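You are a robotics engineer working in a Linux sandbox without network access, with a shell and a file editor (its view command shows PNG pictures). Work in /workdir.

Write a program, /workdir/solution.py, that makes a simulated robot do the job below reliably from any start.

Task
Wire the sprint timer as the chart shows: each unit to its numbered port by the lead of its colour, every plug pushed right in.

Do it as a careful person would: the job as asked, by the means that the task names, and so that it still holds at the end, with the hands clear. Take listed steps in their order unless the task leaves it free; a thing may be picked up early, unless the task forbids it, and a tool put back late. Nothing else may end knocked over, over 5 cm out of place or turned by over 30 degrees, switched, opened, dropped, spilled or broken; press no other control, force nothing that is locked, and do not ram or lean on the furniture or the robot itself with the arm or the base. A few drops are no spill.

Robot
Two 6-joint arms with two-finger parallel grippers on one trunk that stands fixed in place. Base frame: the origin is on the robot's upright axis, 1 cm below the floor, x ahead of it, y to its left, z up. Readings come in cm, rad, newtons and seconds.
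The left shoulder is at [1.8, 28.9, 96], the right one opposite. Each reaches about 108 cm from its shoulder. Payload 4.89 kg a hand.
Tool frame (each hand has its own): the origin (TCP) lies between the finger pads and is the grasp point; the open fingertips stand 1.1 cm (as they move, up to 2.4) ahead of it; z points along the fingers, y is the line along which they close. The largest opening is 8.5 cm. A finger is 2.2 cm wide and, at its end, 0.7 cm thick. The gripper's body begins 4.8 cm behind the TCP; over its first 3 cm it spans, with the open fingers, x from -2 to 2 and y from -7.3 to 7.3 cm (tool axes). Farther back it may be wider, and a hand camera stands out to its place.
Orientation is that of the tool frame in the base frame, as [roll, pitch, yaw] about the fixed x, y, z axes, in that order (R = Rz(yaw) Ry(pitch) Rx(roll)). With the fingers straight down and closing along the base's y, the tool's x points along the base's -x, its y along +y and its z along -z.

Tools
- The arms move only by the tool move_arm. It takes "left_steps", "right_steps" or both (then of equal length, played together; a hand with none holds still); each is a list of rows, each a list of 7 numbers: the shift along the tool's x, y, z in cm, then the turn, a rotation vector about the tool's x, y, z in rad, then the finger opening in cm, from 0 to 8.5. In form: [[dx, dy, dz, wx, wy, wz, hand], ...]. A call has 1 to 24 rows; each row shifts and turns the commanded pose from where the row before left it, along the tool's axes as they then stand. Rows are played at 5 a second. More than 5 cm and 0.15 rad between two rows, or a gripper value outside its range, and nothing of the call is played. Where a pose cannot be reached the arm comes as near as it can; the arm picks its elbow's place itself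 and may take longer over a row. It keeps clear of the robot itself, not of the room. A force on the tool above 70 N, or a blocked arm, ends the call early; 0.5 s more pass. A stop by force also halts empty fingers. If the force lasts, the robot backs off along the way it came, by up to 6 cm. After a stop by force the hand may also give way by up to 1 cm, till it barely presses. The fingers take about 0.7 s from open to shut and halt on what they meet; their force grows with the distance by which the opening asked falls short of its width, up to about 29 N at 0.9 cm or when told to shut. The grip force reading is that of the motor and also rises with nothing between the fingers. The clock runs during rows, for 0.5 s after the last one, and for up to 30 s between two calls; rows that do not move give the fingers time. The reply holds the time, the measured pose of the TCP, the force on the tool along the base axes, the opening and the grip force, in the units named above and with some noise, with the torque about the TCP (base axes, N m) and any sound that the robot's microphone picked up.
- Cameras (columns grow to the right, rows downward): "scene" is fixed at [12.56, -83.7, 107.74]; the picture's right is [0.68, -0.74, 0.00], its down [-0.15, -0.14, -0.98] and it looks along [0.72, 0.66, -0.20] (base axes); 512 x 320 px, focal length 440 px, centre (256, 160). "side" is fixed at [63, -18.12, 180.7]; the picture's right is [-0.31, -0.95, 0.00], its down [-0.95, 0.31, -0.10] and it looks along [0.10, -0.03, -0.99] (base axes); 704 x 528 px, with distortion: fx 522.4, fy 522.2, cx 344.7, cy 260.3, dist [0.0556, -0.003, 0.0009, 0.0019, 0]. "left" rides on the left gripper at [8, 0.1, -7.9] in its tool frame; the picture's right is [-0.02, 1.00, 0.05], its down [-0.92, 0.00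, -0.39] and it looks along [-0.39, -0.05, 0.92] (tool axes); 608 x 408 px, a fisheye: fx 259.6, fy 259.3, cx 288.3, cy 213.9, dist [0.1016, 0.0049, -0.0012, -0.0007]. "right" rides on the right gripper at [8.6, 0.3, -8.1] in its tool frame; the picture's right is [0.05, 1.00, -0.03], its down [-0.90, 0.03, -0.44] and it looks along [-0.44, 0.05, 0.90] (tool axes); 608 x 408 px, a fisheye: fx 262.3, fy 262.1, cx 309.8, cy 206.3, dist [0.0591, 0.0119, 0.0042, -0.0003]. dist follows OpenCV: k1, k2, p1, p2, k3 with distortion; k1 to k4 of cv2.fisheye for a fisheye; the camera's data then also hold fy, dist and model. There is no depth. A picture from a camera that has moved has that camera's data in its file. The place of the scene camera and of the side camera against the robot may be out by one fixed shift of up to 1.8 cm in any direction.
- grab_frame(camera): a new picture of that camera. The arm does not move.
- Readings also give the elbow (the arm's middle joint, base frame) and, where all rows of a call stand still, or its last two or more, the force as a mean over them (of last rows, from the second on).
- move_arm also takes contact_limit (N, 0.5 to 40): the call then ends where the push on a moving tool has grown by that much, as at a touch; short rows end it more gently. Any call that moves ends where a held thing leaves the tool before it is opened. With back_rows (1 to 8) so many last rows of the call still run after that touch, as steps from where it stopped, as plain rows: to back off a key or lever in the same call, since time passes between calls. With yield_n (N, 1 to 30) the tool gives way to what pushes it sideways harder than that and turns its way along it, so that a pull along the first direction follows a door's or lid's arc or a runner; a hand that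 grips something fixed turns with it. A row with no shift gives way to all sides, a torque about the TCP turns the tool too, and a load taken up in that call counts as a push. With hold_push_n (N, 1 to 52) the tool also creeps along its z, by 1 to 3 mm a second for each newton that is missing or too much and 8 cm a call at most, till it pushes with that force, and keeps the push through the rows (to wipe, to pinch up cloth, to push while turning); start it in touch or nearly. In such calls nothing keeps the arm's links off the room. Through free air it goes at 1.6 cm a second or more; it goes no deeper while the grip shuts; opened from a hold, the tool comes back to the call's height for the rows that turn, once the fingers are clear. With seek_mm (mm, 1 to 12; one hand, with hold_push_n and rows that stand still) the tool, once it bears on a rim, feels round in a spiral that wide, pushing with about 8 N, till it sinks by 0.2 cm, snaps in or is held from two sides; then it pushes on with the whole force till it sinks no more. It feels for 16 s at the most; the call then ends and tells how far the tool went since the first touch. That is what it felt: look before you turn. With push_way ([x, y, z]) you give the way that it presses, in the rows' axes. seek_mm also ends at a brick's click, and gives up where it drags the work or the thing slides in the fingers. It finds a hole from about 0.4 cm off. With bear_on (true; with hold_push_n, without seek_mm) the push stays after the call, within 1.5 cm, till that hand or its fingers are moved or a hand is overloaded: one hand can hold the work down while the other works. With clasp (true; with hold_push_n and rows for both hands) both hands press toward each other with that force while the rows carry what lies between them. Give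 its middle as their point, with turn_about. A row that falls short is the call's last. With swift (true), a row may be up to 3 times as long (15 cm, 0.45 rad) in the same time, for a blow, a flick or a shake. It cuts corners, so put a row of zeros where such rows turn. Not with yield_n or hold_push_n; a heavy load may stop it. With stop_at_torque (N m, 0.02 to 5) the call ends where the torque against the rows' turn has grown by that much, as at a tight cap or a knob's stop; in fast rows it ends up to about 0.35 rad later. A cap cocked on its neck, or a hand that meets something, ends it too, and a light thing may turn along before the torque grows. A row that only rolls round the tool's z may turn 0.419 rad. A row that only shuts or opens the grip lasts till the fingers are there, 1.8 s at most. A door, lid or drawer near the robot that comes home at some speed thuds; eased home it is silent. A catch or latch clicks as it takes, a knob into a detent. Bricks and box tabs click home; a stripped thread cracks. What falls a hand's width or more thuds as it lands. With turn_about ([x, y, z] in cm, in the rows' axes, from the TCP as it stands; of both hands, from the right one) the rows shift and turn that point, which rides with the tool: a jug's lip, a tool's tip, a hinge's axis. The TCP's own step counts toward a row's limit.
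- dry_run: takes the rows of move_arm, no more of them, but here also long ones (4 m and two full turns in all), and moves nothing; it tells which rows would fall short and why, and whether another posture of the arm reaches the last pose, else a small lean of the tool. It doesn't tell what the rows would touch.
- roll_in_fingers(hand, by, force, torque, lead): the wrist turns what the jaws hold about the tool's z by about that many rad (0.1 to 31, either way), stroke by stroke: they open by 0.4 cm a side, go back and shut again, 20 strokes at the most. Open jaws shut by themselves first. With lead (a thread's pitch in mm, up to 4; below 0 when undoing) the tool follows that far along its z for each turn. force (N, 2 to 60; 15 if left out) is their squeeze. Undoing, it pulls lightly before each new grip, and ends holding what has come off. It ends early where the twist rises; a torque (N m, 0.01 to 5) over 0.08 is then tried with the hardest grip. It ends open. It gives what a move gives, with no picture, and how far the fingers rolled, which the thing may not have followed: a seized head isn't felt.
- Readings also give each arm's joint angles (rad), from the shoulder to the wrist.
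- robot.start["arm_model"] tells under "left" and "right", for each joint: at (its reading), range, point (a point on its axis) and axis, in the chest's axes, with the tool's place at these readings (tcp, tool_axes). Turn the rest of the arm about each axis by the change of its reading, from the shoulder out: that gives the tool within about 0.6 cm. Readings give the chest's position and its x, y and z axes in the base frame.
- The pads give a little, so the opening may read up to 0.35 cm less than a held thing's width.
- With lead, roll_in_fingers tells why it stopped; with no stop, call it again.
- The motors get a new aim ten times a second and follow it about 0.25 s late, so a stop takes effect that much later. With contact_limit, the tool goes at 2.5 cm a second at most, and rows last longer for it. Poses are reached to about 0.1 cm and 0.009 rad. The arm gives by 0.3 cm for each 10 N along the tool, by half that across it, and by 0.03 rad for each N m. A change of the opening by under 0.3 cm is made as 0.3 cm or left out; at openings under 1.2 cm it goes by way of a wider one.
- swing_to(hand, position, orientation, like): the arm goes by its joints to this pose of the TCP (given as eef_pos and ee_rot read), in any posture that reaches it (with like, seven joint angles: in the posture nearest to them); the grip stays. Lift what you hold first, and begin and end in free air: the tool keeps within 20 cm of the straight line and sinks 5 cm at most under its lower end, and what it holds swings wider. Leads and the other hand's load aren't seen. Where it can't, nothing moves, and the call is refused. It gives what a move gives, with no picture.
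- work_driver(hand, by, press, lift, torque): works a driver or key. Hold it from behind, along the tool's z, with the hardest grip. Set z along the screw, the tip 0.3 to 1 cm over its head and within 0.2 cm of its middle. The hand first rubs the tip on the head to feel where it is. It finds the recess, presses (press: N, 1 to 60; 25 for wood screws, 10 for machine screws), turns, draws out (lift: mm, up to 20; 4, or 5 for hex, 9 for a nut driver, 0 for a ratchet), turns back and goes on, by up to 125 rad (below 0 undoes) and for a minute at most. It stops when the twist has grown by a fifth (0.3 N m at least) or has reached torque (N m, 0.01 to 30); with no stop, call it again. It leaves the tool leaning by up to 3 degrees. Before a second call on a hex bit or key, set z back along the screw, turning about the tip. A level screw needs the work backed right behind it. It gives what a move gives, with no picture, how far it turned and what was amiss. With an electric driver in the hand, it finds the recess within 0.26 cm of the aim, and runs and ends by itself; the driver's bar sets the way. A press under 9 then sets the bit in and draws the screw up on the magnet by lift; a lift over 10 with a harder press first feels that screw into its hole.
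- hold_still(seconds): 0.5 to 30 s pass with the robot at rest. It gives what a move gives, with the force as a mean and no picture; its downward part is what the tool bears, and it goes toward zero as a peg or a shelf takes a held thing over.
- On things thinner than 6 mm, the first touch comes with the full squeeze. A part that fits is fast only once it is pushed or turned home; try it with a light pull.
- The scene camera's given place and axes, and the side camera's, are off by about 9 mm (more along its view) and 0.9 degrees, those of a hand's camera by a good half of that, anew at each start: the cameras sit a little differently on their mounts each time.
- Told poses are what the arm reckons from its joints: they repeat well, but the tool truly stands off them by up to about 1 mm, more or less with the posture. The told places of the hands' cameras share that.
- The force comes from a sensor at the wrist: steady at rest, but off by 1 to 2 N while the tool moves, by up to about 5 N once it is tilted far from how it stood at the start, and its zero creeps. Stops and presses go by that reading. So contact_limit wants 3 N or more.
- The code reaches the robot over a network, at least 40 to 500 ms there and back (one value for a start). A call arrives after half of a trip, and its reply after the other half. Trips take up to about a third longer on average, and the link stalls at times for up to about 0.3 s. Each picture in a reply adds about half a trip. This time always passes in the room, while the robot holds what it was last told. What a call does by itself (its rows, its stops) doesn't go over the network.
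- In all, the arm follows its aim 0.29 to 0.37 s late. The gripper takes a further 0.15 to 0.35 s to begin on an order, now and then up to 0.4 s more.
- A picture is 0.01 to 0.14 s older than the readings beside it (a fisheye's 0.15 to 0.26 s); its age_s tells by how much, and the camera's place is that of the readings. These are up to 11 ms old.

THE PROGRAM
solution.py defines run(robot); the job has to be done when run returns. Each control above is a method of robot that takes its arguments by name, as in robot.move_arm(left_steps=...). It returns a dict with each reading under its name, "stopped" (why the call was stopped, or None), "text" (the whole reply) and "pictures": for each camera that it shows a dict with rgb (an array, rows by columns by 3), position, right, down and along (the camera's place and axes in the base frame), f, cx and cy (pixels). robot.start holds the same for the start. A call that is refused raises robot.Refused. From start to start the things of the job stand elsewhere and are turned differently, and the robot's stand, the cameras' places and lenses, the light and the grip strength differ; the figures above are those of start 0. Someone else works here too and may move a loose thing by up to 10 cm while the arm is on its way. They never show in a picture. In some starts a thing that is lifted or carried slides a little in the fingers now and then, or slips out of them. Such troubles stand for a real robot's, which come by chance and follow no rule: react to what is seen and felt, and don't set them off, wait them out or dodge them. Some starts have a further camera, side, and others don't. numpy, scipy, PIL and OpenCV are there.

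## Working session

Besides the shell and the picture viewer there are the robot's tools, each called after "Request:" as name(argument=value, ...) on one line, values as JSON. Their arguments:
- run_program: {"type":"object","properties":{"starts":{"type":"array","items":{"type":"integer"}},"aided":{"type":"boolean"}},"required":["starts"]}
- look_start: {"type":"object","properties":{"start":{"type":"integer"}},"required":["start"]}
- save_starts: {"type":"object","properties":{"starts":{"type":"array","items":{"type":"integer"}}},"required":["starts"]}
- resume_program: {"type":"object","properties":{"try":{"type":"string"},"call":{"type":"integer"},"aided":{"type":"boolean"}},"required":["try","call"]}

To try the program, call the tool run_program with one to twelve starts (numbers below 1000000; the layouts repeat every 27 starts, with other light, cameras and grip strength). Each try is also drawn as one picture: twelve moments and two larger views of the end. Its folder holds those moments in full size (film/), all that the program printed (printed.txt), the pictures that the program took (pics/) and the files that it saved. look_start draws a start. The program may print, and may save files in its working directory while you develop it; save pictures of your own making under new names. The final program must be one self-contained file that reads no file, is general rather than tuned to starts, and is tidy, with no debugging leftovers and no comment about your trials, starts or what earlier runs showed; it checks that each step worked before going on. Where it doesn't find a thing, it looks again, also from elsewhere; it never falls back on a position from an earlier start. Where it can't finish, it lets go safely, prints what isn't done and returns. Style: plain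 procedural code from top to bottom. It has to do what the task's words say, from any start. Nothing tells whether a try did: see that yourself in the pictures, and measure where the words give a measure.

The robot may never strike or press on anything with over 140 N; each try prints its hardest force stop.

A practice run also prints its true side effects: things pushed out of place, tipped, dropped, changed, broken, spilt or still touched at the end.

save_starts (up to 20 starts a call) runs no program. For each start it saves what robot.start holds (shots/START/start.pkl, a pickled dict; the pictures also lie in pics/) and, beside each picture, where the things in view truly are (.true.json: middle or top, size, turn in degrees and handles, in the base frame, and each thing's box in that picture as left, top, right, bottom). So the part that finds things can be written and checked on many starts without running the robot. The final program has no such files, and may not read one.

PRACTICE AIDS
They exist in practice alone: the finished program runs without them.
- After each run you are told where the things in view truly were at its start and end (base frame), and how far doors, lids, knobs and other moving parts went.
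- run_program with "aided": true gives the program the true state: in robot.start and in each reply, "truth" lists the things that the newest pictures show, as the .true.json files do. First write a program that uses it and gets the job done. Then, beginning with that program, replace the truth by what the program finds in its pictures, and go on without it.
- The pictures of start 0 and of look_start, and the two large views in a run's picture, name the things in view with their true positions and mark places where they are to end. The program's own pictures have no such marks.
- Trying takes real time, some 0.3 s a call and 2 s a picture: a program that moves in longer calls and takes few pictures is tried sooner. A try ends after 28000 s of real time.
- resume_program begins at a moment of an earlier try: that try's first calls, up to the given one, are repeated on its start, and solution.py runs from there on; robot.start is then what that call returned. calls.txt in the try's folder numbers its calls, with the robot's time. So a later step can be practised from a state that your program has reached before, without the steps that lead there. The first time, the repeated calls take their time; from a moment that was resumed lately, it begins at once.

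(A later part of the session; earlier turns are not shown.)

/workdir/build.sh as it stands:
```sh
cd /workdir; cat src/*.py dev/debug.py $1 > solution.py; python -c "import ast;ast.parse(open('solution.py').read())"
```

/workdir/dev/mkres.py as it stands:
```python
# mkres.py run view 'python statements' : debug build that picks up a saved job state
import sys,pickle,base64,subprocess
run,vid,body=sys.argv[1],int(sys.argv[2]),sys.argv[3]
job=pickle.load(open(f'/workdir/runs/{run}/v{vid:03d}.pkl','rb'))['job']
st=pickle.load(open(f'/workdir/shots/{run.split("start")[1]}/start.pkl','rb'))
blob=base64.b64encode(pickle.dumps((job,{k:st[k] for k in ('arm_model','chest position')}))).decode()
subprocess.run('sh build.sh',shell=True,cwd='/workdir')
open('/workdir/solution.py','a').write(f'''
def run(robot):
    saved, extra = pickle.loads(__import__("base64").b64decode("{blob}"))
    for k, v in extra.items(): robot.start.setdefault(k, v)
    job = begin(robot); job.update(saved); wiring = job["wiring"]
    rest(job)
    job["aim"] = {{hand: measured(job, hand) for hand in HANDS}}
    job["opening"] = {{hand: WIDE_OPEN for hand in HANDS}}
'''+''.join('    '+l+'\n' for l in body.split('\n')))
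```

```bash
cd /workdir && cat src/00_head.py src/20_arm.py
```

```text
"""Wire the sprint timer as its chart shows.

The hands' cameras find the row of sockets, are calibrated on it and read the chart. Then each plug is found on the
table, freed from other leads if need be, looked at in the fingers and pushed home. Last, every socket is inspected.

Lengths are in cm. Poses are 4 x 4 matrices in the bench frame: its origin is on the table under the middle of the row
of sockets, x points into the sockets, y along the row to the left and z up.
"""
import functools
import itertools

import cv2
import numpy as np
from scipy import ndimage
from scipy.optimize import least_squares, linear_sum_assignment
from scipy.spatial.distance import cdist
from scipy.spatial.transform import Rotation

HANDS = ("left", "right")
SIDE = {"left": 1, "right": -1}
OTHER = {"left": "right", "right": "left"}
X, Y, Z = np.eye(3)
DEG = np.pi / 180

# The leads, with their hues in degrees, and the sizes of the row of timer and units.
HUES = {"red": 0, "orange": 21, "yellow": 47, "green": 125, "blue": -137, "white": None}
LEADS = len(HUES)
CORD_LENGTH = 56.0
SOCKET_HEIGHT = 4.0
ROW_HEIGHT, ROW_TOP, ROW_END = 8.5, 12.5, 41.5
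RING_RADII = (0.4, 0.8)
TABLE_EDGE = -32.0

# A plug, along its axis from the middle of its barrel.
BARREL_END, BEVEL, PIN_END, SLEEVE_END = 1.5, 1.39, 4.5, -2.5
BARREL_RADIUS, CORD_RADIUS = 0.73, 0.25

# A cell of the table's maps in cm; the height of a row and the length of a line of the flattened chart in pixels.
CELL = 0.1
ROW, BAR = 40, 120

# Where the left hand goes: x, y, z, then any heading and tilt in degrees. The right hand mirrors it.
TRAVEL_HEIGHT, CARRY_HEIGHT = 15.5, 10.0
PARKING = np.array([-20.0, 52.0, 30.0])
SEARCH_PLACES = ((-3, 16, 20), (4, 20, 20), (-10, 16, 18), (0, 26, 22))
SURVEY_POSES = ((-6, 28, 12, 0, 35), (-10, 18, 10, 0, 0), (-12, 14, 12, -55, 10),
                (-12, 8, 12, 55, 10), (-6, 6, 12, 0, 35), (-12, 2, 15, 0, 50))
CHART_POSES = ((4, 0, 25, 0, 60), (2, 7, 27, -12, 55), (-2, 3, 24, -5, 65), (6, 10, 28, -20, 50))
OVERVIEW_POSES = ((-14, 19, 25, 0, 0), (-16, 26, 27, 0, 0), (-20, 15, 24, 0, 10))

# Grips: places along a plug, and the hand's angles in degrees, each with the best first.
BARREL_GRIPS = (-0.3, -0.7, 0.1)
OTHER_GRIPS = (2.9, 3.6, 4.3, -3.0)
SEATING_GRIPS = (-0.9, -2.8)
GRIP_TILTS = (12, 20, 28, 0, -15)
GRIP_LEANS = (0, 8, -8, 15, -15, 22, -22, 27, -27)
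GRIP_TURNS = (0, 8, -8, 14, -14)
GRIP_OPENING, WIDE_OPEN, FINGERTIP = 3.0, 8.5, 2.42

# Forces in newtons, the arm's give in cm a newton, and the gaps at which a plug is pushed again and isn't home.
PULL_LIMIT, PUSH_LIMIT = 8.0, 50.0
ARM_GIVE = 0.025
DOUBTFUL_GAP, OPEN_GAP = 0.07, 0.16

# Setbacks before a lead is put off, and how often it is come back to.
PATIENCE, ROUNDS = 5, 5


# ---------------------------------------------------------------- arms

def hand_pose(position, heading, tilt=0.0, lean=0.0):
    """Fingers down with the camera behind them, tilted forward and leaned about the heading."""
    turn = Rotation.from_euler("ZXY", [heading, lean, -tilt]).as_matrix()
    return frame(turn @ np.diag([-1.0, 1.0, -1.0]), position)


def hand_angles(pose):
    heading, lean, back = Rotation.from_matrix(pose[:3, :3] @ np.diag([-1.0, 1.0, -1.0])).as_euler("ZXY")
    return np.array([heading, -back, lean])


def reading(job, hand, name):
    return np.array(job["reply"][f"{hand}_{name}"], float)


def measured(job, hand):
    turn = Rotation.from_euler("xyz", reading(job, hand, "ee_rot")).as_matrix()
    return job["to_bench"][hand] @ frame(turn, reading(job, hand, "eef_pos"))


def force(job, hand):
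    return job["to_bench"][hand][:3, :3] @ reading(job, hand, "ft_force")


def forward(job, hand, joints):
    """The tool's pose at these joint angles, with each joint's place and axis."""
    model = job["robot"].start["arm_model"][hand]
    points, axes = np.array(model["point"]), np.array(model["axis"])
    turns = Rotation.from_rotvec(axes * (joints - model["at"])[:, None]).as_matrix()
    rotation, origin = np.eye(3), np.array(job["robot"].start["chest position"], float)
    for index, turn in enumerate(turns):
        place = origin + rotation @ points[index]
        axes[index] = rotation @ axes[index]
        rotation = rotation @ turn
        origin = place - rotation @ points[index]
        points[index] = place
    return frame(rotation @ np.array(model["tool_axes"]).T, origin + rotation @ model["tcp"]), points, axes


def solve_arm(job, hand, pose):
    """Joint angles that reach the pose in the arm's first posture, well off its limits, or None."""
    model = job["robot"].start["arm_model"][hand]
    low, high = np.array(model["range"]).T
    low, high = low + [0.1, 0.1, 0, 0.25, 0.1, 0.1, -9], high - [0.1, 0.1, 0, 0.25, 0.1, 0.1, -9]
    joints = np.array(model["at"], float)
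    pose = np.linalg.solve(job["to_bench"][hand], pose)
    for _ in range(30):
        now, points, axes = forward(job, hand, joints)
        error = np.r_[(pose[:3, 3] - now[:3, 3]) / 30,
                      Rotation.from_matrix(pose[:3, :3] @ now[:3, :3].T).as_rotvec()]
        if np.abs(error).max() < 0.002:
            joints[6] = wrap(joints[6])
            return joints if abs(joints[6]) < model["range"][6][1] - 0.04 else None
        slopes = np.r_[np.cross(axes, now[:3, 3] - points).T / 30, axes.T]
        step = slopes.T @ np.linalg.solve(slopes @ slopes.T + 1e-3 * np.eye(6), error)
        joints = np.clip(joints + step * min(1.0, 0.6 / np.abs(step).max()), low, high)
    return None


def rows_through(pose, goals, opening, step):
    rows = []
    for goal in goals:
        turn = Rotation.from_matrix(pose[:3, :3].T @ goal[:3, :3]).as_rotvec()
        shift = goal[:3, 3] - pose[:3, 3]
        count = int(np.ceil(max(0.5, np.linalg.norm(shift) / step, np.linalg.norm(turn) / 0.145)))
        for index in range(count):
            axes = pose[:3, :3] @ Rotation.from_rotvec(turn * index / count).as_matrix()
            rows.append([float(value) for value in (*(axes.T @ shift / count), *(turn / count), opening)])
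        pose = goal
    return rows


def miss(job, hand, pose):
    """How far the tool stands from a pose, in cm, a turn counting as the way of a point 12 cm out."""
    error = np.linalg.solve(pose, measured(job, hand))
    return max(np.linalg.norm(error[:3, 3]), 12 * Rotation.from_matrix(error[:3, :3]).magnitude())


def move(job, hand, *goals, step=4.5, pressing=False, **options):
    """Go straight through the goals. True if the hand was not stopped and came near the last."""
    rows = rows_through(job["aim"][hand], goals, job["opening"][hand], step)
    for first in range(0, len(rows), 24):
        job["reply"] = job["robot"].move_arm(**{f"{hand}_steps": rows[first:first + 24]}, **options)
        job["snaps"] += "heard: snap" in job["reply"]["text"]
        if job["reply"]["stopped"]:
            job["aim"][hand] = measured(job, hand)
            return False
    off = 0.0 if pressing else miss(job, hand, goals[-1])
    job["aim"][hand] = goals[-1] if off < 0.3 else measured(job, hand)
    return off < 1.2


def settle(job, hand, pose):
    """Take out what is left of the way to a pose in free air."""
    for _ in range(2):
        if miss(job, hand, pose) > 0.12:
            job["aim"][hand] = measured(job, hand)
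            move(job, hand, pose, step=0.5)


def rest(job):
    job["reply"] = job["robot"].hold_still(seconds=0.5)


def grip(job, hand, opening):
    job["opening"][hand] = opening
    move(job, hand, job["aim"][hand], pressing=True)
    return float(reading(job, hand, "grip_width"))


def raised(pose, height):
    return shifted(pose, max(0.0, height - pose[2, 3]) * Z)


def within_reach(job, hand, pose):
    """The pose, drawn toward the robot as far as is needed for the arm to reach it."""
    inward = unit((job["to_bench"][hand][:3, 3] - pose[:3, 3]) * [1, 1, 0])
    for distance in (0, 3, 6, 10, 14):
        if solve_arm(job, hand, shifted(pose, distance * inward)) is not None:
            return shifted(pose, distance * inward)
    return pose


def way_over(job, hand, goal, height, lateness=1):
    """Poses that rise to a height, cross there and sink to the goal, turning the way the wrist can."""
    start = job["aim"][hand]
    first, last = hand_angles(start), hand_angles(goal)
    joints = solve_arm(job, hand, goal)
    swing = 0.0
    if joints is not None:
        upright = np.array(job["robot"].start["arm_model"][hand]["axis"])[:, 2]
        swing = (upright * (joints - reading(job, hand, "joint angles")))[[0, 6]].sum()
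    last[0] = first[0] + swing + wrap(last[0] - first[0] - swing)
    up, over = (raised(pose, height)[:3, 3] for pose in (start, goal))
    count = int(max(np.linalg.norm(over - up) / 4.4, np.linalg.norm(last - first) / 0.135)) + 2
    way = [hand_pose(up + part * (over - up), *(first + part ** lateness * (last - first)))
           for part in np.linspace(0, 1, count)]
    return [within_reach(job, hand, pose) for pose in way] + [goal]


@functools.cache
def gripper_points(opening):
    parts = np.array(list(itertools.product(np.linspace(0, 1, 5), repeat=3)))
    return np.concatenate([box[0] + parts * (box[7] - box[0]) for box in gripper_boxes(opening)])


def collides(job, pose, opening):
    """Whether the gripper would meet the timer, the units or the plugs that are in them."""
    x, y, z = apply(pose, gripper_points(opening)).T
    hits = (np.abs(y) < ROW_END + 0.5) & ((x > -0.1) & (z < ROW_HEIGHT + 0.4) | (x > 1.5) & (z < ROW_TOP))
    for index in job["plugged"]:
        hits |= (x > -4.2) & (np.abs(y - job["sockets"][index, 1]) < 1.0) & (z < SOCKET_HEIGHT + 1.0)
    return hits.any()


def ease(job, hand, way, distance):
    """Give a taut cord some slack: move level along a way, if there is room."""
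    pose = shifted(job["aim"][hand], distance * unit(way * [1, 1, 0]))
    if not collides(job, pose, GRIP_OPENING):
        move(job, hand, pose, contact_limit=2 * PULL_LIMIT)


def give_way(job, hand):
    """Slacken a cord that has caught on a finger: follow its pull, or else move toward the sockets."""
    ease(job, hand, force(job, hand) - np.sign(job["aim"][hand][0, 3] + 4) * X, 4.0)


def travel(job, hand, goal):
    """Go to a pose by way of free air. A hand that may have a cord on it goes by feel."""
    if hand not in job["near_cords"]:
        return move(job, hand, *way_over(job, hand, goal, TRAVEL_HEIGHT))
    for attempt in range(PATIENCE):
        move(job, hand, *way_over(job, hand, goal, TRAVEL_HEIGHT + 3 * attempt)[:-1], contact_limit=PULL_LIMIT)
        if not job["reply"]["stopped"]:
            return miss(job, hand, goal) < 0.3 or move(job, hand, goal, contact_limit=PULL_LIMIT)
        give_way(job, hand)
    return False


def look(job, hand):
    """A picture from a hand at rest, placed by that camera's calibrated mount."""
    rest(job)
    view = make_view(job["robot"].grab_frame(camera=hand)["pictures"][hand], hand)
    view["pose"] = job["to_bench"][hand] @ view["told"] @ job["mount"][hand]
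    view["tool"] = measured(job, hand)
    view["opening"] = float(reading(job, hand, "grip_width"))
    view["clear"] = clear_part(view, view["tool"], view["opening"])
    return view


def begin(robot):
    job = {"robot": robot, "reply": robot.start, "palette": {}, "plugged": {}, "home": set(), "grips": [], "snaps": 0}
    job["setbacks"], job["near_cords"] = dict.fromkeys(HUES, 0), set()
    job["to_bench"] = {hand: np.eye(4) for hand in HANDS}
    job["aim"] = {hand: measured(job, hand) for hand in HANDS}
    job["opening"] = {hand: WIDE_OPEN for hand in HANDS}
    job["mount"] = {hand: np.eye(4) for hand in HANDS}
    return job


def change_frame(job, hand, origin):
    """Reckon this hand's poses from now on in the frame that has this pose."""
    job["to_bench"][hand] = np.linalg.solve(origin, job["to_bench"][hand])
    job["aim"][hand] = np.linalg.solve(origin, job["aim"][hand])
```

```bash
cd /workdir && cat src/60_grip.py && cat dev/debug.py
```

```text
# ---------------------------------------------------------------- taking a plug

def plug_frame(place, heading):
    return frame(Rotation.from_rotvec(heading * Z).as_matrix(), place)


def grasp_pose(place, heading, tilt, lean, clearance):
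    """The pose with the fingers either side of a place and their lowest corner just off the table."""
    pose = hand_pose(place, heading, tilt, lean)
    tips = apply(pose, list(itertools.product((-1.1, 1.1), (-1.35, 1.35), [FINGERTIP])))
    return shifted(pose, pose[:3, 2] * (clearance - tips[:, 2].min()) / pose[2, 2])


def clutter(table, plug):
    """The places, along and aside from a plug, where something else lies or where nothing was seen."""
    points = table["points"]
    local = apply(np.linalg.inv(plug_frame(plug["place"], plug["heading"])), points)
    along, aside = local[..., 0], np.abs(local[..., 1])
    own = (aside < 1.05) & (along < 2.0)
    taken = np.zeros(along.shape, bool)
    for colour, layer in table["layers"].items():
        mine = own & (colour == plug["colour"])
        mine |= (aside < 0.6) & (np.abs(along - 3.1) < 1.8) & (colour in ("white", plug["colour"]))
        taken |= ndimage.binary_opening((layer > 0.5) & ~mine, np.ones((3, 3)))
    for other in table["plugs"]:
        if other is not plug and other["score"] > 0.7:
            pin = apply(np.linalg.inv(plug_frame(other["place"], other["heading"])), points)
            taken |= (np.abs(pin[..., 0] - 3.0) < 1.6) & (np.abs(pin[..., 1]) < 0.5)
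            taken |= (np.abs(pin[..., 0]) < 1.8) & (np.abs(pin[..., 1]) < 1.1)
    return local[taken & (np.abs(along) < 7) & (aside < 4)][:, :2]


def socket_pose(job, index, held, gap):
    """The tool's pose that has a held plug in line with a socket, so far short of home."""
    return frame(np.eye(3), job["sockets"][index] - (BARREL_END + gap) * X) @ np.linalg.inv(held)


def held_plug(pose, place):
    """How a level plug sits in the tool once the fingers have closed on it and centred it."""
    along = unit(np.cross(Y, pose[2, :3]))
    return frame(np.array([along, Y, np.cross(along, Y)]).T, apply(np.linalg.inv(pose), place) * [1, 0, 1])


def earlier_grips(job, thing):
    """The places along a plug or cord at which it was gripped before without leaving this spot."""
    return [offset for colour, place, offset in job["grips"]
            if colour == thing["colour"] and np.linalg.norm(place - thing["place"]) < 2.5]


def grip_options(job, table, thing, offsets):
    """Ways to grip a plug or a cord, cheapest first. A firm one is good for plugging in."""
    along, aside = clutter(table, thing).T
    across, options = along[np.abs(aside) < 1.1], []
    allowance = 0.06 + 0.3 * max(0, job["setbacks"][thing["colour"]] - 2)
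    for offset, narrow in itertools.product(offsets, (0.0, 0.8)):
        on_barrel = offset in BARREL_GRIPS
        opening = GRIP_OPENING - narrow - 0.7 * (offset in OTHER_GRIPS)
        covered = ((np.abs(along - offset) < 1.25) & (np.abs(aside) < opening / 2 + 0.85)).sum() * CELL ** 2
        ahead, behind = (((across > back) & (across < front)).sum() > 8
                         for back, front in ((offset, PIN_END), (-2.0, offset)))
        draw = 5.0 if behind and offset > BARREL_END else -4.0 * ahead
        repeats = sum(abs(offset - earlier) < 1.5 for earlier in earlier_grips(job, thing))
        base = 20 * covered + 0.5 * narrow + 0.6 * abs(offset - offsets[0]) + 2 * (offset < -2) + 6 * repeats
        for tilt, lean, turn in itertools.product(GRIP_TILTS, GRIP_LEANS, GRIP_TURNS):
            if abs(lean) > 22 and (tilt or not on_barrel):
                continue
            firm = on_barrel and covered < allowance and 0 < tilt < 32 - 1.3 * abs(lean) - abs(turn) / 10
            cost = base + 10 * (not firm) + abs(tilt - 12 * firm) / 16 + (lean / 12) ** 2 + abs(turn) / 4
            clearance = max(0.0, 0.2 + 0.25 * (on_barrel and covered > 0.06) - 0.01 * abs(lean))
            options.append({"cost": cost, "firm": firm, "offset": offset, "opening": opening,
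                            "angles": (turn, tilt, lean), "draw": draw, "clearance": clearance})
    return sorted(options, key=lambda option: option["cost"])


def reaches_socket(job, hand, index, pose, place):
    """Whether a hand that takes a plug at a place with this pose can push it home in a socket."""
    return solve_arm(job, hand, socket_pose(job, index, held_plug(pose, place), -1.5)) is not None


def plan_grip(job, table, thing, hands, index=None):
    """The best way to grip a plug that is to go into a socket, or else a cord; None if there is none."""
    best, reaches = None, {}
    for option in grip_options(job, table, thing, (0.0,) if index is None else BARREL_GRIPS + OTHER_GRIPS):
        if best and best["cost"] <= option["cost"]:
            break
        turn, tilt, lean = np.array(option["angles"]) * DEG
        pose = grasp_pose(thing["place"] + option["offset"] * flat(thing["heading"]), thing["heading"] + turn,
                          tilt, lean, option["clearance"])
        if any(collides(job, each, option["opening"]) for each in (pose, backed_off(pose))):
            continue
        for hand in hands:
            if (hand, option["angles"]) not in reaches:
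                reaches[hand, option["angles"]] = solve_arm(job, hand, pose) is not None
            if reaches[hand, option["angles"]]:
                home = option["firm"] and reaches_socket(job, hand, index, pose, thing["place"])
                cost = option["cost"] + 11 * (option["firm"] and not home)
                if best is None or cost < best["cost"]:
                    best = dict(option, hand=hand, pose=pose, firm=home, cost=cost, thing=thing, index=index)
    return best


def hands_for(job, place):
    """Both hands, first the one on whose side a place lies."""
    return HANDS if apply(np.linalg.inv(job["to_bench"]["left"]), place)[1] > 0 else HANDS[::-1]


def backed_off(pose):
    return shifted(pose, -3 * pose[:3, 2])


def let_go(job, hand, opening=GRIP_OPENING):
    """Open and rise, giving way to a cord that clings to a finger till it drops off."""
    grip(job, hand, opening)
    move(job, hand, backed_off(job["aim"][hand]), contact_limit=2 * PULL_LIMIT)
    for _ in range(PATIENCE):
        if move(job, hand, within_reach(job, hand, raised(job["aim"][hand], TRAVEL_HEIGHT)), contact_limit=5):
            return
        give_way(job, hand)


def take(job, hand, pose, opening):
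    """Come down to a pose and close. Gives the width held, or zero if the way was blocked."""
    job["opening"][hand] = opening
    job["near_cords"].add(hand)
    if not travel(job, hand, backed_off(pose)):
        return 0.0
    settle(job, hand, backed_off(pose))
    move(job, hand, pose, step=0.4, contact_limit=6)
    return grip(job, hand, 0.0) if miss(job, hand, pose) < 1.4 else 0.0


def can_plug_from(job, index, place, heading):
    """Whether one hand could both take a plug that lay so and push it into the socket."""
    poses = [grasp_pose(place, heading, tilt * DEG, 0.0, 0.2) for tilt in GRIP_TILTS[:2]]
    return any(reaches_socket(job, hand, index, pose, place) and solve_arm(job, hand, pose) is not None
               for hand in HANDS for pose in poses)


def free_place(job, table, plan, held):
    """The tool's pose that lays a held plug down nearby, clear of other leads and with its cord trailing."""
    plug, socket = plan["thing"], job["sockets"][plan["index"]]
    others = np.max([layer for colour, layer in table["layers"].items() if colour != plug["colour"]], axis=0) > 0.5
    own = (table["layers"][plug["colour"]] > 0.5) & (np.linalg.norm(table["points"] - plug["place"], axis=2) > 5)
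    room = ndimage.distance_transform_edt(table["table"] & ~others & ~own)[::15, ::15].ravel() * CELL
    places = table["points"][::15, ::15].reshape(-1, 3)
    trail = places - plug["place"] + 8 * flat(plug["heading"])
    headings = np.arctan2(trail[:, 1], trail[:, 0])
    zone = np.interp(places[:, 0], (TABLE_EDGE, -21, -14, -10, 0), (16, 1.5, 0, 0, 10))
    cost = (np.maximum(0, (3.5 if plan["early"] else 4.5) - room) ** 2
            + zone * (6 if may_fall(job, table, plug["colour"]) else 1)
            + 0.2 * np.abs(np.linalg.norm(places - plug["place"], axis=1) - 8)
            + 1.5 * np.abs(wrap(headings - plug["heading"])) + 2 * np.maximum(0, np.abs(headings) - 2.2)
            + 0.05 * np.abs(places[:, 1] - socket[1]) + 2 * np.maximum(0, 10 - np.linalg.norm(trail, axis=1)))
    for other, along in itertools.product(table["plugs"], (0.0, 3.0)):
        goes_next = (other["colour"] == plug["colour"]) != plan["early"]
        if goes_next and other["score"] > 0.7 and np.linalg.norm(other["place"] - plug["place"]) > 2:
            apart = places - other["place"] - along * flat(other["heading"])
            behind = np.clip((apart * unit(trail)).sum(1), -PIN_END, np.linalg.norm(trail, axis=1))
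            cost += 2 * (np.linalg.norm(apart - behind[:, None] * unit(trail), axis=1) < 2)
    for colour, place, _ in job["grips"]:
        cost += 3 * (colour == plug["colour"]) * (np.linalg.norm(places - place, axis=1) < 4)
    for index, colour in job["plugged"].items():
        if colour == plug["colour"]:
            cost += np.maximum(0, np.linalg.norm(places - job["sockets"][index], axis=1) - 0.85 * CORD_LENGTH)
    for handy in (True, False):
        for best in np.argsort(cost)[:400]:
            pose = plug_frame(places[best] + 0.2 * Z, headings[best]) @ np.linalg.inv(held)
            if collides(job, pose, GRIP_OPENING) or solve_arm(job, plan["hand"], pose) is None:
                continue
            if not handy or can_plug_from(job, plan["index"], places[best] - 3 * flat(headings[best]), headings[best]):
                return pose
    return plan["pose"]


def draw_out(job, plan):
    """Slide the held plug lengthwise from under what lies across it."""
    hand = plan["hand"]
    for part in (1.0, 0.6):
        pose = shifted(job["aim"][hand], part * plan["draw"] * flat(plan["thing"]["heading"]) + 0.7 * Z)
        if plan["draw"] and not collides(job, pose, 2 * BARREL_RADIUS) and solve_arm(job, hand, pose) is not None:
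            move(job, hand, shifted(job["aim"][hand], 0.5 * Z), pose, contact_limit=PULL_LIMIT)
            return


def set_down(job, hand, height):
    """Lower the hand to a height, as far as there is room, and let go."""
    pose = job["aim"][hand]
    while pose[2, 3] > height + 0.4 and not collides(job, shifted(pose, -0.4 * Z), GRIP_OPENING):
        pose = shifted(pose, -0.4 * Z)
    if pose is not job["aim"][hand]:
        move(job, hand, pose, contact_limit=5)
    let_go(job, hand)


def drag(job, plan, way):
    """Carry a lead along a way; if it snags, go back a little. True if it came all the way."""
    hand = plan["hand"]
    if move(job, hand, *way, contact_limit=PULL_LIMIT + min(job["setbacks"][plan["thing"]["colour"]] / 2, PULL_LIMIT)):
        return True
    back = (plan["pose"] - job["aim"][hand])[:3, 3]
    ease(job, hand, back, min(3.0, np.linalg.norm(back[:2])))
    return False


def lay_down(job, table, plan, held):
    """Put the held plug where it can be gripped well."""
    hand, pose = plan["hand"], free_place(job, table, plan, held)
    for height in (pose[2, 3] + 2.5, CARRY_HEIGHT):
        way = way_over(job, hand, pose, height)
        if not any(collides(job, each, 2 * BARREL_RADIUS) for each in way):
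            break
    drag(job, plan, way)
    set_down(job, hand, pose[2, 3])


def best_cord_grip(job, table, spots, hands, distance):
    """The plan for the best grip on a cord, near a distance along it; None if there is none."""
    best = None
    for spot in sorted(spots, key=lambda spot: abs(spot["distance"] - distance)):
        extra = 0.6 * abs(spot["distance"] - distance)
        if best and best["cost"] < extra + 10:
            break
        plan = plan_grip(job, table, spot, hands or hands_for(job, spot["place"]))
        if plan:
            plan["cost"] += extra + abs(spot["heading"]) + (plan["angles"][2] / 5) ** 2
            best = plan if best is None or plan["cost"] < best["cost"] else best
    return best


def pull_cord(job, table, colour, plug):
    """Bring out by its cord a plug that can't be gripped, or else one that is hidden or hangs off the table."""
    anchors = [job["sockets"][index] * Y + BARREL_RADIUS * Z
               for index, name in job["plugged"].items() if name == colour]
    spots = []
    if plug:
        sleeve = plug["place"] + SLEEVE_END * flat(plug["heading"])
        spots = follow_cord(table, colour, sleeve, plug["heading"] + np.pi, 34, 0.3)
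    elif anchors:
        spots = follow_cord(table, colour, anchors[0] - 2 * X, np.pi, 54, 3.0)
        spots = [spot for spot in spots if spot["distance"] > 15]
    plan = (best_cord_grip(job, table, spots, None, 3 if plug else 48)
            or best_cord_grip(job, table, outer_cord(table, colour), None, 0))
    if plan is None:
        return False
    hand, spot = plan["hand"], plan["thing"]
    job["grips"].append((colour, spot["place"], 0.0))
    near = close_look(job, hand, spot)
    if near:
        spots = follow_cord(near, colour, spot["place"] - 3 * flat(spot["heading"]), spot["heading"], 7, 1.2)
        plan = best_cord_grip(job, near, spots, [hand], 3) or plan
    if take(job, hand, plan["pose"], plan["opening"]) > 0.1:
        start = plan["pose"][:3, 3]
        if plug or not anchors:
            away = spot["place"] - (plug["place"] if plug else lead_points(table, colour).mean(0))
            end = np.minimum(start + 9 * unit(away), [-14 - np.linalg.norm(away) / 2, ROW_END, np.inf])
            end = np.maximum(end, [TABLE_EDGE + 6, -ROW_END, 0.0])
            places = [start + Z, end + Z]
        else:
            side = np.sign(anchors[0][1]) * (-1) ** (job["setbacks"][colour] // 2)
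            out = anchors[0] + np.interp(spot["distance"], (25, 40), (-6, -14)) * X
            places = [start + 4 * Z, out + 25 * Z, out + [-3.0, 20 * side, CARRY_HEIGHT]]
        for place in places:
            drag(job, plan, [within_reach(job, hand, frame(plan["pose"][:3, :3], place))])
    set_down(job, hand, plan["pose"][2, 3] + 0.5)
    return True

import pickle, builtins, sys, time
DBG = {"n": 0}
LOG = open("log.txt", "w", buffering=1)
def log(*a): builtins.print(*a, file=LOG)
np.set_printoptions(precision=3, suppress=True, linewidth=200)
def spy(after=None, before=None):
    def put(name):
        f = globals()[name]
        def g(*a, **k):
            if before: before(*a, **k)
            r = f(*a, **k)
            if after: after(r, *a, **k)
            return r
        globals()[name] = g
    return put
_look = look
def look(job, hand):
    rb = job["robot"]
    class Spy:
        def __getattr__(self, k): return getattr(rb, k)
        def grab_frame(self, **kw):
            r = rb.grab_frame(**kw); DBG["truth"] = r.get("truth"); return r
    job["robot"] = Spy()
    try: v = _look(job, hand)
    finally: job["robot"] = rb
    v["to_bench"] = job["to_bench"][hand].copy(); v["truth"] = DBG["truth"]
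    v["by"] = sys._getframe(1).f_code.co_name
    DBG["n"] += 1; v["id"] = DBG["n"]; v["clock"] = job["reply"]["clock"]
    d = {k: x for k, x in v.items() if k in ("f","fy","cx","cy","dist","hand","told","pose","tool","opening","id","clock","to_bench","truth","by")}
    d["job"] = {k: x for k, x in job.items() if k not in ("robot", "reply")}
    d["png"] = cv2.imencode(".png", v["rgb"])[1]
    pickle.dump(d, open(f"v{DBG['n']:03d}.pkl", "wb"))
    log("   look", v["id"], hand, v["by"], v["clock"])
    return v
def brief(job, hand):
    r = job["reply"]; m = measured(job, hand)
    ex = [l for l in r['text'].split('\n') if not l.startswith(('left_', 'right_', 'chest', 'clock', 'stopped')) and 'allow a turn' not in l]
    return f"t={r['clock']} p={np.round(m[:3,3],2).tolist()} a={np.round(hand_angles(m)/DEG,1).tolist()} F={np.round(force(job,hand),1).tolist()} w={r[hand+'_grip_width']} g={r[hand+'_grip_force']} {(r['stopped'] or '')[25:130]} {ex or ''}"
spy(lambda ok, job, hand, *goals, **kw: log("   mv", hand[0], "ok" if ok else "NO", sys._getframe(2).f_code.co_name, kw.get("contact_limit", ""), f"miss={miss(job,hand,goals[-1]):.2f}", brief(job, hand)))("move")
def pl(p): return f"{p['colour']}({p['place'][0]:.0f},{p['place'][1]:.0f},{p['heading']/DEG:.0f})s{p.get('score',0):.2f}"
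def plan_text(plan): return plan and f"{pl(plan['thing'])}>{plan['index']} {plan['hand'][0]} {'FIRM' if plan['firm'] else 'shift'} c{plan['cost']:.0f} o{plan['offset']} {plan['angles']} d{plan['draw']:.0f}".replace(", ", ",")
def after_plan(plan, job, table, thing, hands, index=None):
    if len(hands) == 1 and index is not None: log("PLAN", plan_text(plan) or pl(thing) + " none")
spy(after_plan)("plan_grip")
spy(lambda plan, job, table, colour, pair: log("CHOICE", plan_text(plan) or colour + " none", "|", " ".join(pl(p) for p in table["plugs"])))("choose_plug")
spy(lambda plan, *a: plan.get("early") and log("CHOICE", plan_text(plan), "|\nEARLY"))("clear_way")
spy(lambda plan, *a: log("CORD", plan_text(plan)))("best_cord_grip")
spy(lambda pose, *a: log("LAY", f"({pose[0,3]:.0f},{pose[1,3]:.0f},{hand_angles(pose)[0]/DEG:.0f})"))("free_place")
spy(lambda w, *a: log("TAKE", f"w{w:.2f}"))("take")
spy(lambda r, job, views, *a: log("FIT" if len(views) > 1 else "GAP", f"{r[0][0,3]:.2f},{r[0][2,3]:.2f},{np.arcsin(r[0][2,0])/DEG:.0f},s{r[1]:.2f}"))("fit_barrel")
spy(before=lambda job, plan, held: job.update(held=(plan["thing"]["colour"], held, plan["index"])))("bring_to_socket")
spy(lambda r, *a: r and log("ONPIN"))("cord_on_pin")
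spy(before=lambda job, hand, index: job.update(checked=index))("socket_gap")
spy(lambda w, job, *a: (job.update(wiring=w), log("WIRING", w)))("read_chart")
spy(lambda r, job: log("END", r, job["setbacks"], job["reply"]["clock"], f"cpu {time.process_time():.0f}"))("wire_timer")
```

```bash
cd /workdir && cat src/50_plugs.py; grep -n "def park" -A14 src/30_survey.py
```

```text
# ---------------------------------------------------------------- finding the plugs

def table_colour(view):
    points = grid(np.array([-3.0, 55.0, 0.0]), -Y, -X, 110, 26)
    seen = sample(view, "clear", points) > 0.9
    return np.median(sample(view, "rgb", points)[seen] if seen.sum() > 20 else view["rgb"].reshape(-1, 3), axis=0)


def from_above(view, points):
    """Maps of a level grid of points: hue, its strength, whiteness, bare table and the detail seen."""
    seen = (sample(view, "clear", points) > 0.9) & (points[..., 0] < -0.2)
    picture, neutral = sample(view, "rgb", points), table_colour(view)
    picture = picture[tuple(ndimage.distance_transform_edt(~seen, return_indices=True)[1])]
    ground = cv2.medianBlur(picture, 61)
    grey = (ground / neutral).mean(2, keepdims=True) * neutral
    colour, ground_colour = np.array(tint(picture, grey)), np.array(tint(ground, grey))
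    strength = np.minimum(np.hypot(*colour), np.hypot(*(colour - ground_colour)))
    table = cv2.morphologyEx(np.uint8(np.hypot(*ground_colour) < 0.12), cv2.MORPH_OPEN, np.ones((41, 81), np.uint8)) > 0
    light = cv2.GaussianBlur(np.float32((picture / neutral).min(2)), (0, 0), 0.7) + 0.01
    beside = cv2.morphologyEx(light, cv2.MORPH_OPEN, cv2.getStructuringElement(cv2.MORPH_ELLIPSE, (23, 23)))
    white = np.minimum(light / (grey[..., 0] / neutral[0] + 0.01) - 0.97, light / beside - 1.08)
    sight = points - view["pose"][:3, 3]
    return {"hue": np.arctan2(colour[1], colour[0]), "strength": strength * seen, "table": seen & table,
            "white": np.maximum(white, 0) * (seen & table & (strength < 0.15)),
            "detail": seen * -sight[..., 2] / np.linalg.norm(sight, axis=2) ** 3}


def colour_strengths(top, shift):
    """For each colour a map of how strongly it shows, for a camera whose hues are shifted so."""
    named = [name for name in HUES if HUES[name] is not None]
    apart = np.abs([wrap(top["hue"] - shift - HUES[name] * DEG) for name in named])
    nearest = np.where(apart.min(0) < 30 * DEG, apart.argmin(0), -1)
    maps = {name: np.float32(top["strength"] * (nearest == index)) for index, name in enumerate(named)}
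    return dict(maps, white=np.float32(top["white"]))


def make_palette(top):
    """How a camera shows the leads: the shift of its hues, and each colour's strength on a barrel."""
    vivid = top["hue"][top["strength"] > 0.3]
    shifts = np.arange(-14, 14.1, 0.5) * DEG
    fits = [sum(np.sqrt(np.exp(-(wrap(vivid - hue * DEG - shift) / (6 * DEG)) ** 2).sum())
                for hue in HUES.values() if hue is not None) for shift in shifts]
    palette = {"shift": shifts[np.argmax(fits)]}
    for colour, strength in colour_strengths(top, palette["shift"]).items():
        palette[colour] = max(0.2, cv2.medianBlur(cv2.erode(strength, np.ones((5, 5), np.uint8)), 5).max())
    palette["white"] *= 0.6
    return palette


def colour_layers(top, palette):
    """For each colour a map of how surely its lead covers each place."""
    return {colour: np.clip(2 * strength / palette[colour] - 0.4, 0, 1)
            for colour, strength in colour_strengths(top, palette["shift"]).items()}


@functools.cache
def plug_pattern(degrees):
    """Weights that sum to one on a plug of this heading: a barrel, nothing round it, a cord behind."""
    points = grid(3.5 * (X + Y), -CELL * Y, -CELL * X, 71, 71)
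    along, aside = points @ flat(degrees * DEG), np.abs(points @ flat((degrees + 90) * DEG))

    def strip(back, front, half):
        return np.clip(np.minimum(np.minimum(along - back, front - along), half - aside) / 0.15 + 0.5, 0, 1)

    barrel, cord = strip(-BARREL_END, BARREL_END, BARREL_RADIUS), strip(-3.3, -BARREL_END, CORD_RADIUS)
    around = strip(-2.3, 2.2, 1.3) * (1 - barrel) * (1 - strip(-3.3, 0, 0.5))
    pin = strip(BARREL_END + 0.2, 3.3, 0.4)
    return np.float32(sum(weight * part / part.sum()
                          for weight, part in ((0.85, barrel), (0.15, cord), (-0.8, around), (-0.1, pin))))


def cord_behind(layer, corner, place, heading):
    """How surely the colour goes on behind a plug, farther than a pin would."""
    ways = np.array([flat(heading + turn) for turn in np.arange(-40, 41) * DEG])
    cells = (corner - place + np.arange(5.0, 8.0, 0.5)[:, None, None] * ways) / CELL
    return ndimage.map_coordinates(layer, [cells[..., 0], cells[..., 1]], order=1).max(1).mean()


def find_plugs(layer, corner):
    """The plugs in a colour's map, best first, each with its barrel's middle and its heading."""
    padded, plugs = np.pad(layer, 50), []
    for column, row, _ in peaks(cv2.GaussianBlur(layer, (0, 0), 5), 0.4, 15)[:8]:
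        column, row = int(column), int(row)
        patch = padded[row:row + 101, column:column + 101]
        scores = {degrees: cv2.matchTemplate(patch, plug_pattern(degrees), cv2.TM_CCORR)
                  for degrees in range(0, 360, 3)}
        best = max(scores, key=lambda degrees: scores[degrees].max())
        for degrees in (best, (best + 180) % 360):
            for across, down, score in peaks(scores[degrees], 0.4, 9)[:1]:
                place = corner - CELL * ((row + down - 15) * X + (column + across - 15) * Y)
                score += 0.15 * cord_behind(layer, corner, place, degrees * DEG)
                plugs.append({"place": place, "heading": wrap(degrees * DEG), "score": float(score)})
    plugs.sort(key=lambda plug: -plug["score"])
    return [plug for index, plug in enumerate(plugs) if plug["score"] > 0.55
            and all(np.linalg.norm(plug["place"] - better["place"]) > 1.3 for better in plugs[:index])]


def scan(job, views, corner, columns, rows):
    """What the views show of a part of the table: the leads' maps and the plugs that lie there."""
    points = grid(corner, -CELL * Y, -CELL * X, columns, rows)
    tops = [from_above(view, points) for view in views]
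    for view, top in zip(views, tops):
        if view["hand"] not in job["palette"]:
            job["palette"][view["hand"]] = make_palette(top)
    best = np.argmax([top["detail"] for top in tops], axis=0)
    each = [colour_layers(top, job["palette"][view["hand"]]) for view, top in zip(views, tops)]
    layers = {colour: np.choose(best, [layer[colour] for layer in each]) for colour in HUES}
    plugs = [dict(plug, colour=colour) for colour in HUES for plug in find_plugs(layers[colour], corner)]
    for (index, colour), view in itertools.product(job["plugged"].items(), views):
        shown = on_plane(view, project(view, job["sockets"][index] - (BARREL_END + 0.5) * X), corner, Z)
        plugs = [plug for plug in plugs if plug["colour"] != colour or np.linalg.norm(plug["place"] - shown) > 2.5]
    bare = np.choose(best, [top["table"] for top in tops])
    return {"points": points, "layers": layers, "plugs": plugs, "table": bare}


def overview(job, variant):
    """Scan the whole table with both hands' cameras."""
    x, y, z, heading, tilt = OVERVIEW_POSES[variant]
    for hand in sorted(HANDS, key=lambda hand: job["aim"][hand][2, 3]):
        job["opening"][hand] = WIDE_OPEN
        go_near(job, hand, np.array([x, y * SIDE[hand], z]), heading * SIDE[hand], tilt)
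    return scan(job, [look(job, hand) for hand in HANDS], np.array([0.0, 62.0, BARREL_RADIUS]), 1240, 400)


def close_look(job, hand, plug):
    """Scan the table round a plug from straight above it; None if the hand can't get there."""
    park(job, OTHER[hand])
    for turn, tilt in itertools.product((0, 20, -20, 60, -60, 120, -120), (0, 15)):
        heading = plug["heading"] + turn * DEG
        pose = hand_pose(np.r_[plug["place"][:2], TRAVEL_HEIGHT] + 6 * flat(heading), heading, tilt * DEG)
        if solve_arm(job, hand, pose) is not None and travel(job, hand, pose):
            return scan(job, [look(job, hand)], plug["place"] + 12 * (X + Y), 240, 240)
    return None


def lead_points(table, colour):
    """Points all along a lead, without specks that only look like it."""
    labels = ndimage.label((table["layers"][colour] > 0.3) & table["table"] & (table["points"][..., 0] > TABLE_EDGE))[0]
    sizes = np.bincount(labels.ravel(), table["points"][..., 0].ravel() > TABLE_EDGE + 4 * (colour == "white"))
    return table["points"][(labels > 0) & (sizes[labels] > 150)][::10]


def may_fall(job, table, colour):
    """Whether a lead reaches the table's edge with no socket to hold it."""
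    return colour not in job["plugged"].values() and (lead_points(table, colour)[:, 0] < TABLE_EDGE + 3).any()


def follow_cord(table, colour, start, heading, length, width):
    """Trace a cord from near a place, a cm at a time. Gives the spots where it shows, each with its distance."""
    layer, corner = cv2.GaussianBlur(table["layers"][colour], (0, 0), 1.5), table["points"][0, 0]
    paths = (start + np.outer(np.arange(-width, width, 0.2), flat(heading + np.pi / 2)))[:, None]
    headings, gains = np.full(len(paths), heading), np.zeros((len(paths), 1))
    for _ in range(length):
        parents, turns = (each.ravel() for each in np.meshgrid(np.arange(len(paths)), np.linspace(-0.7, 0.7, 9)))
        headings = headings[parents] + turns
        ends = paths[parents, -1] + np.outer(np.cos(headings), X) + np.outer(np.sin(headings), Y)
        shown = np.tanh(2.5 * ndimage.map_coordinates(layer, (corner - ends).T[:2] / CELL, order=1))
        fresh = np.linalg.norm(paths[parents] - ends[:, None], axis=2).min(1) > 0.7
        gains = np.c_[gains[parents], shown * fresh - turns ** 2 - 0.3]
        order = np.argsort(-gains.sum(1))
        distinct = np.unique(np.round(np.c_[ends, 2 * headings][order] / 0.4), axis=0, return_index=True)[1]
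        keep = order[np.sort(distinct)[:400]]
        paths, headings, gains = np.hstack([paths[parents], ends[:, None]])[keep], headings[keep], gains[keep]
    ways = np.gradient(paths[0], axis=0)
    return [{"place": paths[0, step], "heading": np.arctan2(way[1], way[0]), "colour": colour, "distance": step}
            for step in range(np.argmax(np.cumsum(gains[0]))) for way in (ways[step], -ways[step])
            if gains[0, step] > 0.1 and paths[0, step, 0] > TABLE_EDGE + 2]


def outer_cord(table, colour):
    """The spots where a cord shows, traced every way from its place farthest from the row."""
    points = lead_points(table, colour)
    points = points[((cdist(points, points) < 6).sum(1) > 30) & (points[:, 0] > TABLE_EDGE + 4)]
    return [spot for start in points[np.argsort(points[:, 0])[:1]] for heading in (-90, 0, 90)
            for spot in follow_cord(table, colour, start, heading * DEG, 20, 0.5) if spot["distance"] > 0]


def barrel_outline(radius):
    """Points on the outline of a barrel of this radius, as it is seen from behind and above."""
    return np.array([(along, radius * np.sin(angle), radius * np.cos(angle))
                     for along, angles in ((BEVEL, np.arange(5, 70, 8)), (-BEVEL, np.arange(85, 145, 7)))
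                     for angle in np.r_[angles, -angles] * DEG])


def colour_shade(job, view, colour):
    """How strongly each pixel shows a lead's colour."""
    rgb, neutral = cv2.GaussianBlur(np.float32(view["rgb"]), (0, 0), 0.6), table_colour(view)
    if HUES[colour] is None:
        return np.float32(np.maximum((rgb / neutral).min(2) - 0.3, 0))
    red, green = tint(rgb, neutral)
    palette = job["palette"][view["hand"]]
    off = wrap(np.arctan2(green, red) - HUES[colour] * DEG - palette["shift"])
    return np.float32(np.hypot(red, green) * (np.abs(off) < 0.6) / palette[colour])


def cord_on_pin(job, views, held):
    """Whether every view shows a band of some lead's colour across the held plug's pin."""
    points = grid(np.array([BARREL_END + 0.6, -0.5, 0.5]), 0.1 * Y, 0.1 * X, 11, 21)
    bands = [[np.percentile(sample(dict(view, shade=colour_shade(job, view, colour)), "shade",
                                   apply(view["tool"] @ held, points)), 20, axis=1).max()
              for view in views] for colour in HUES]
    return np.min(bands, axis=1).max() > 0.4


def fit_barrel(job, views, poses, colour, middle, spans):
    """How a barrel is slid, raised and pitched from its pose in each view, and how well they bear that out."""
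    for view in views:
        view["shade"] = colour_shade(job, view, colour)
    for scale in (1.0, 0.2):
        trials = middle + scale * np.array(spans) * list(itertools.product(np.linspace(-1, 1, 25), repeat=3))
        turns = Rotation.from_rotvec(np.outer(-trials[:, 2], Y)).as_matrix()
        shifts = np.outer(trials[:, 0], X) + np.outer(trials[:, 1], Z)
        outlines = [barrel_outline(BARREL_RADIUS + extra) @ turns.transpose(0, 2, 1) + shifts[:, None]
                    for extra in (-0.07, 0.07)]
        inner, outer = (np.min([sample(view, "shade", apply(pose, outline)) for view, pose in zip(views, poses)], 0)
                        for outline in outlines)
        support = np.tanh(4 * (inner - outer)).mean(1)
        best = np.argmax(support - 0.03 * np.log1p((trials / (0.1, 0.15, 0.07)) ** 2).sum(1))
        middle = trials[best]
    return frame(turns[best], shifts[best]), support[best]
88:def park(job, hand):
89-    """Take a hand out of the other's way and out of the leads' reach."""
90-    if abs(job["aim"][hand][1, 3]) < PARKING[1] - 1 or job["aim"][hand][2, 3] < PARKING[2] - 1:
91-        job["opening"][hand] = WIDE_OPEN
92-        if go_near(job, hand, PARKING * [1, SIDE[hand], 1], 0, 0):
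93-            job["near_cords"].discard(hand)
94-
95-
96-def find_table(job):
97-    """The rough middle of the leads on the table, in the base frame; None if they aren't seen."""
98-    middle = find_leads([make_view(job["robot"].start["pictures"][hand], hand) for hand in HANDS])
99-    for tilt in (15, 30):
100-        if middle is None:
101-            for hand in HANDS:
102-                move(job, hand, hand_pose(job["aim"][hand][:3, 3] + 4 * Z, 0, tilt * DEG))
```

```bash
cd /workdir && sed -n 1052,1066p runs/016_start103/calls.txt | cut -c1-220; python dev/mkres.py 017_start103 35 'job["opening"]["left"]=GRIP_OPENING
job["near_cords"]={"left"}
log(job["plugged"], job["home"], {h: job["aim"][h][:3,3] for h in HANDS})
park(job,"left")
job["plugged"][7]="green"
seat(job,7)
log(job["plugged"], job["home"])'; tail -20 solution.py | cut -c1-150
```

```text
1052 2185.9 s move_arm
1053 2187.8 s move_arm
1054 2189.7 s move_arm
1055 2195.1 s move_arm
1056 2196.4 s move_arm
1057 2197.6 s move_arm
1058 2201.9 s move_arm
1059 2204.6 s move_arm
1060 2207.1 s move_arm
1061 2208.2 s hold_still
1062 2208.3 s grab_frame
1063 2212.4 s move_arm
1064 2215.0 s move_arm
1065 2216.1 s hold_still
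1066 2216.2 s grab_frame
spy(before=lambda job, plan, held: job.update(held=(plan["thing"]["colour"], held, plan["index"])))("bring_to_socket")
spy(lambda r, *a: r and log("ONPIN"))("cord_on_pin")
spy(before=lambda job, hand, index: job.update(checked=index))("socket_gap")
spy(lambda w, job, *a: (job.update(wiring=w), log("WIRING", w)))("read_chart")
spy(lambda r, job: log("END", r, job["setbacks"], job["reply"]["clock"], f"cpu {time.process_time():.0f}"))("wire_timer")

def run(robot):
    saved, extra = pickle.loads(__import__("base64").b64decode("gASVvBAAAAAAAAB9lCiMB3BhbGV0dGWUfZQojARsZWZ0lH2UKIwFc2hpZnSUjBZudW1weS5fY29yZS5tdWx0aW
    for k, v in extra.items(): robot.start.setdefault(k, v)
    job = begin(robot); job.update(saved); wiring = job["wiring"]
    rest(job)
    job["aim"] = {hand: measured(job, hand) for hand in HANDS}
    job["opening"] = {hand: WIDE_OPEN for hand in HANDS}
    job["opening"]["left"]=GRIP_OPENING
    job["near_cords"]={"left"}
    log(job["plugged"], job["home"], {h: job["aim"][h][:3,3] for h in HANDS})
    park(job,"left")
    job["plugged"][7]="green"
    seat(job,7)
    log(job["plugged"], job["home"])
```

Request:
resume_program(try="016_start103", call=1058)

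```text
start 103: the program ran to its end; ended at 2296 s after 48 calls; force stops 0; side effects: none; picture: runs/027_start103/film.png
truly, at the start (base frame, cm): green lead middle [57.0, -32.4, 74.0]; green plug middle [56.1, -15.8, 74.3], turned -17.0 degrees; green plug middle [59.6, -14.6, 74.3], turned 0.0 degrees; red lead middle [70.3, 18.3, 73.9]; red plug middle [67.5, 1.1, 74.3], turned 178.0 degrees; red plug middle [71.5, 0.9, 74.3], turned 178.0 degrees; yellow lead middle [64.8, 27.4, 73.9]; yellow plug middle [59.5, 10.9, 74.3], turned 169.0 degrees; yellow plug middle [63.4, 10.1, 74.3], turned 169.0 degrees; white lead middle [74.7, -32.9, 73.9]; white plug middle [76.3, -15.5, 74.3], turned -12.0 degrees; white plug middle [80.3, -16.4, 74.3], turned -12.0 degrees; blue lead middle [83.1, 24.6, 73.9]; blue plug middle [78.4, 7.8, 74.3], turned 171.0 degrees; blue plug middle [82.4, 7.1, 74.3], turned 171.0 degrees; orange lead middle [61.9, -31.3, 73.9]
truly, at the end (base frame, cm): green lead middle [74.7, 17.4, 77.7]; green plug middle [90.0, 27.9, 77.6], turned -100.0 degrees; green plug middle [84.8, -2.6, 77.6], turned -100.0 degrees; red lead middle [73.3, 11.6, 76.4]; red plug middle [85.4, 1.8, 77.6], turned -100.0 degrees; red plug middle [88.4, 18.5, 77.6], turned -100.0 degrees; yellow lead middle [74.8, 7.4, 76.3]; yellow plug middle [86.7, 9.2, 77.6], turned -100.0 degrees; yellow plug middle [83.2, -11.2, 77.6], turned -100.0 degrees; white lead middle [72.2, -30.4, 75.1]; white plug middle [81.8, -19.9, 77.6], turned -100.0 degrees; white plug middle [80.4, -27.3, 77.6], turned -100.0 degrees; blue lead middle [76.1, -15.3, 76.5]; blue plug middle [78.8, -36.6, 77.6], turned -100.0 degrees; blue plug middle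 [82.4, -15.5, 77.6], turned -101.0 degrees; orange lead middle [75.3, -20.0, 75.9]
```

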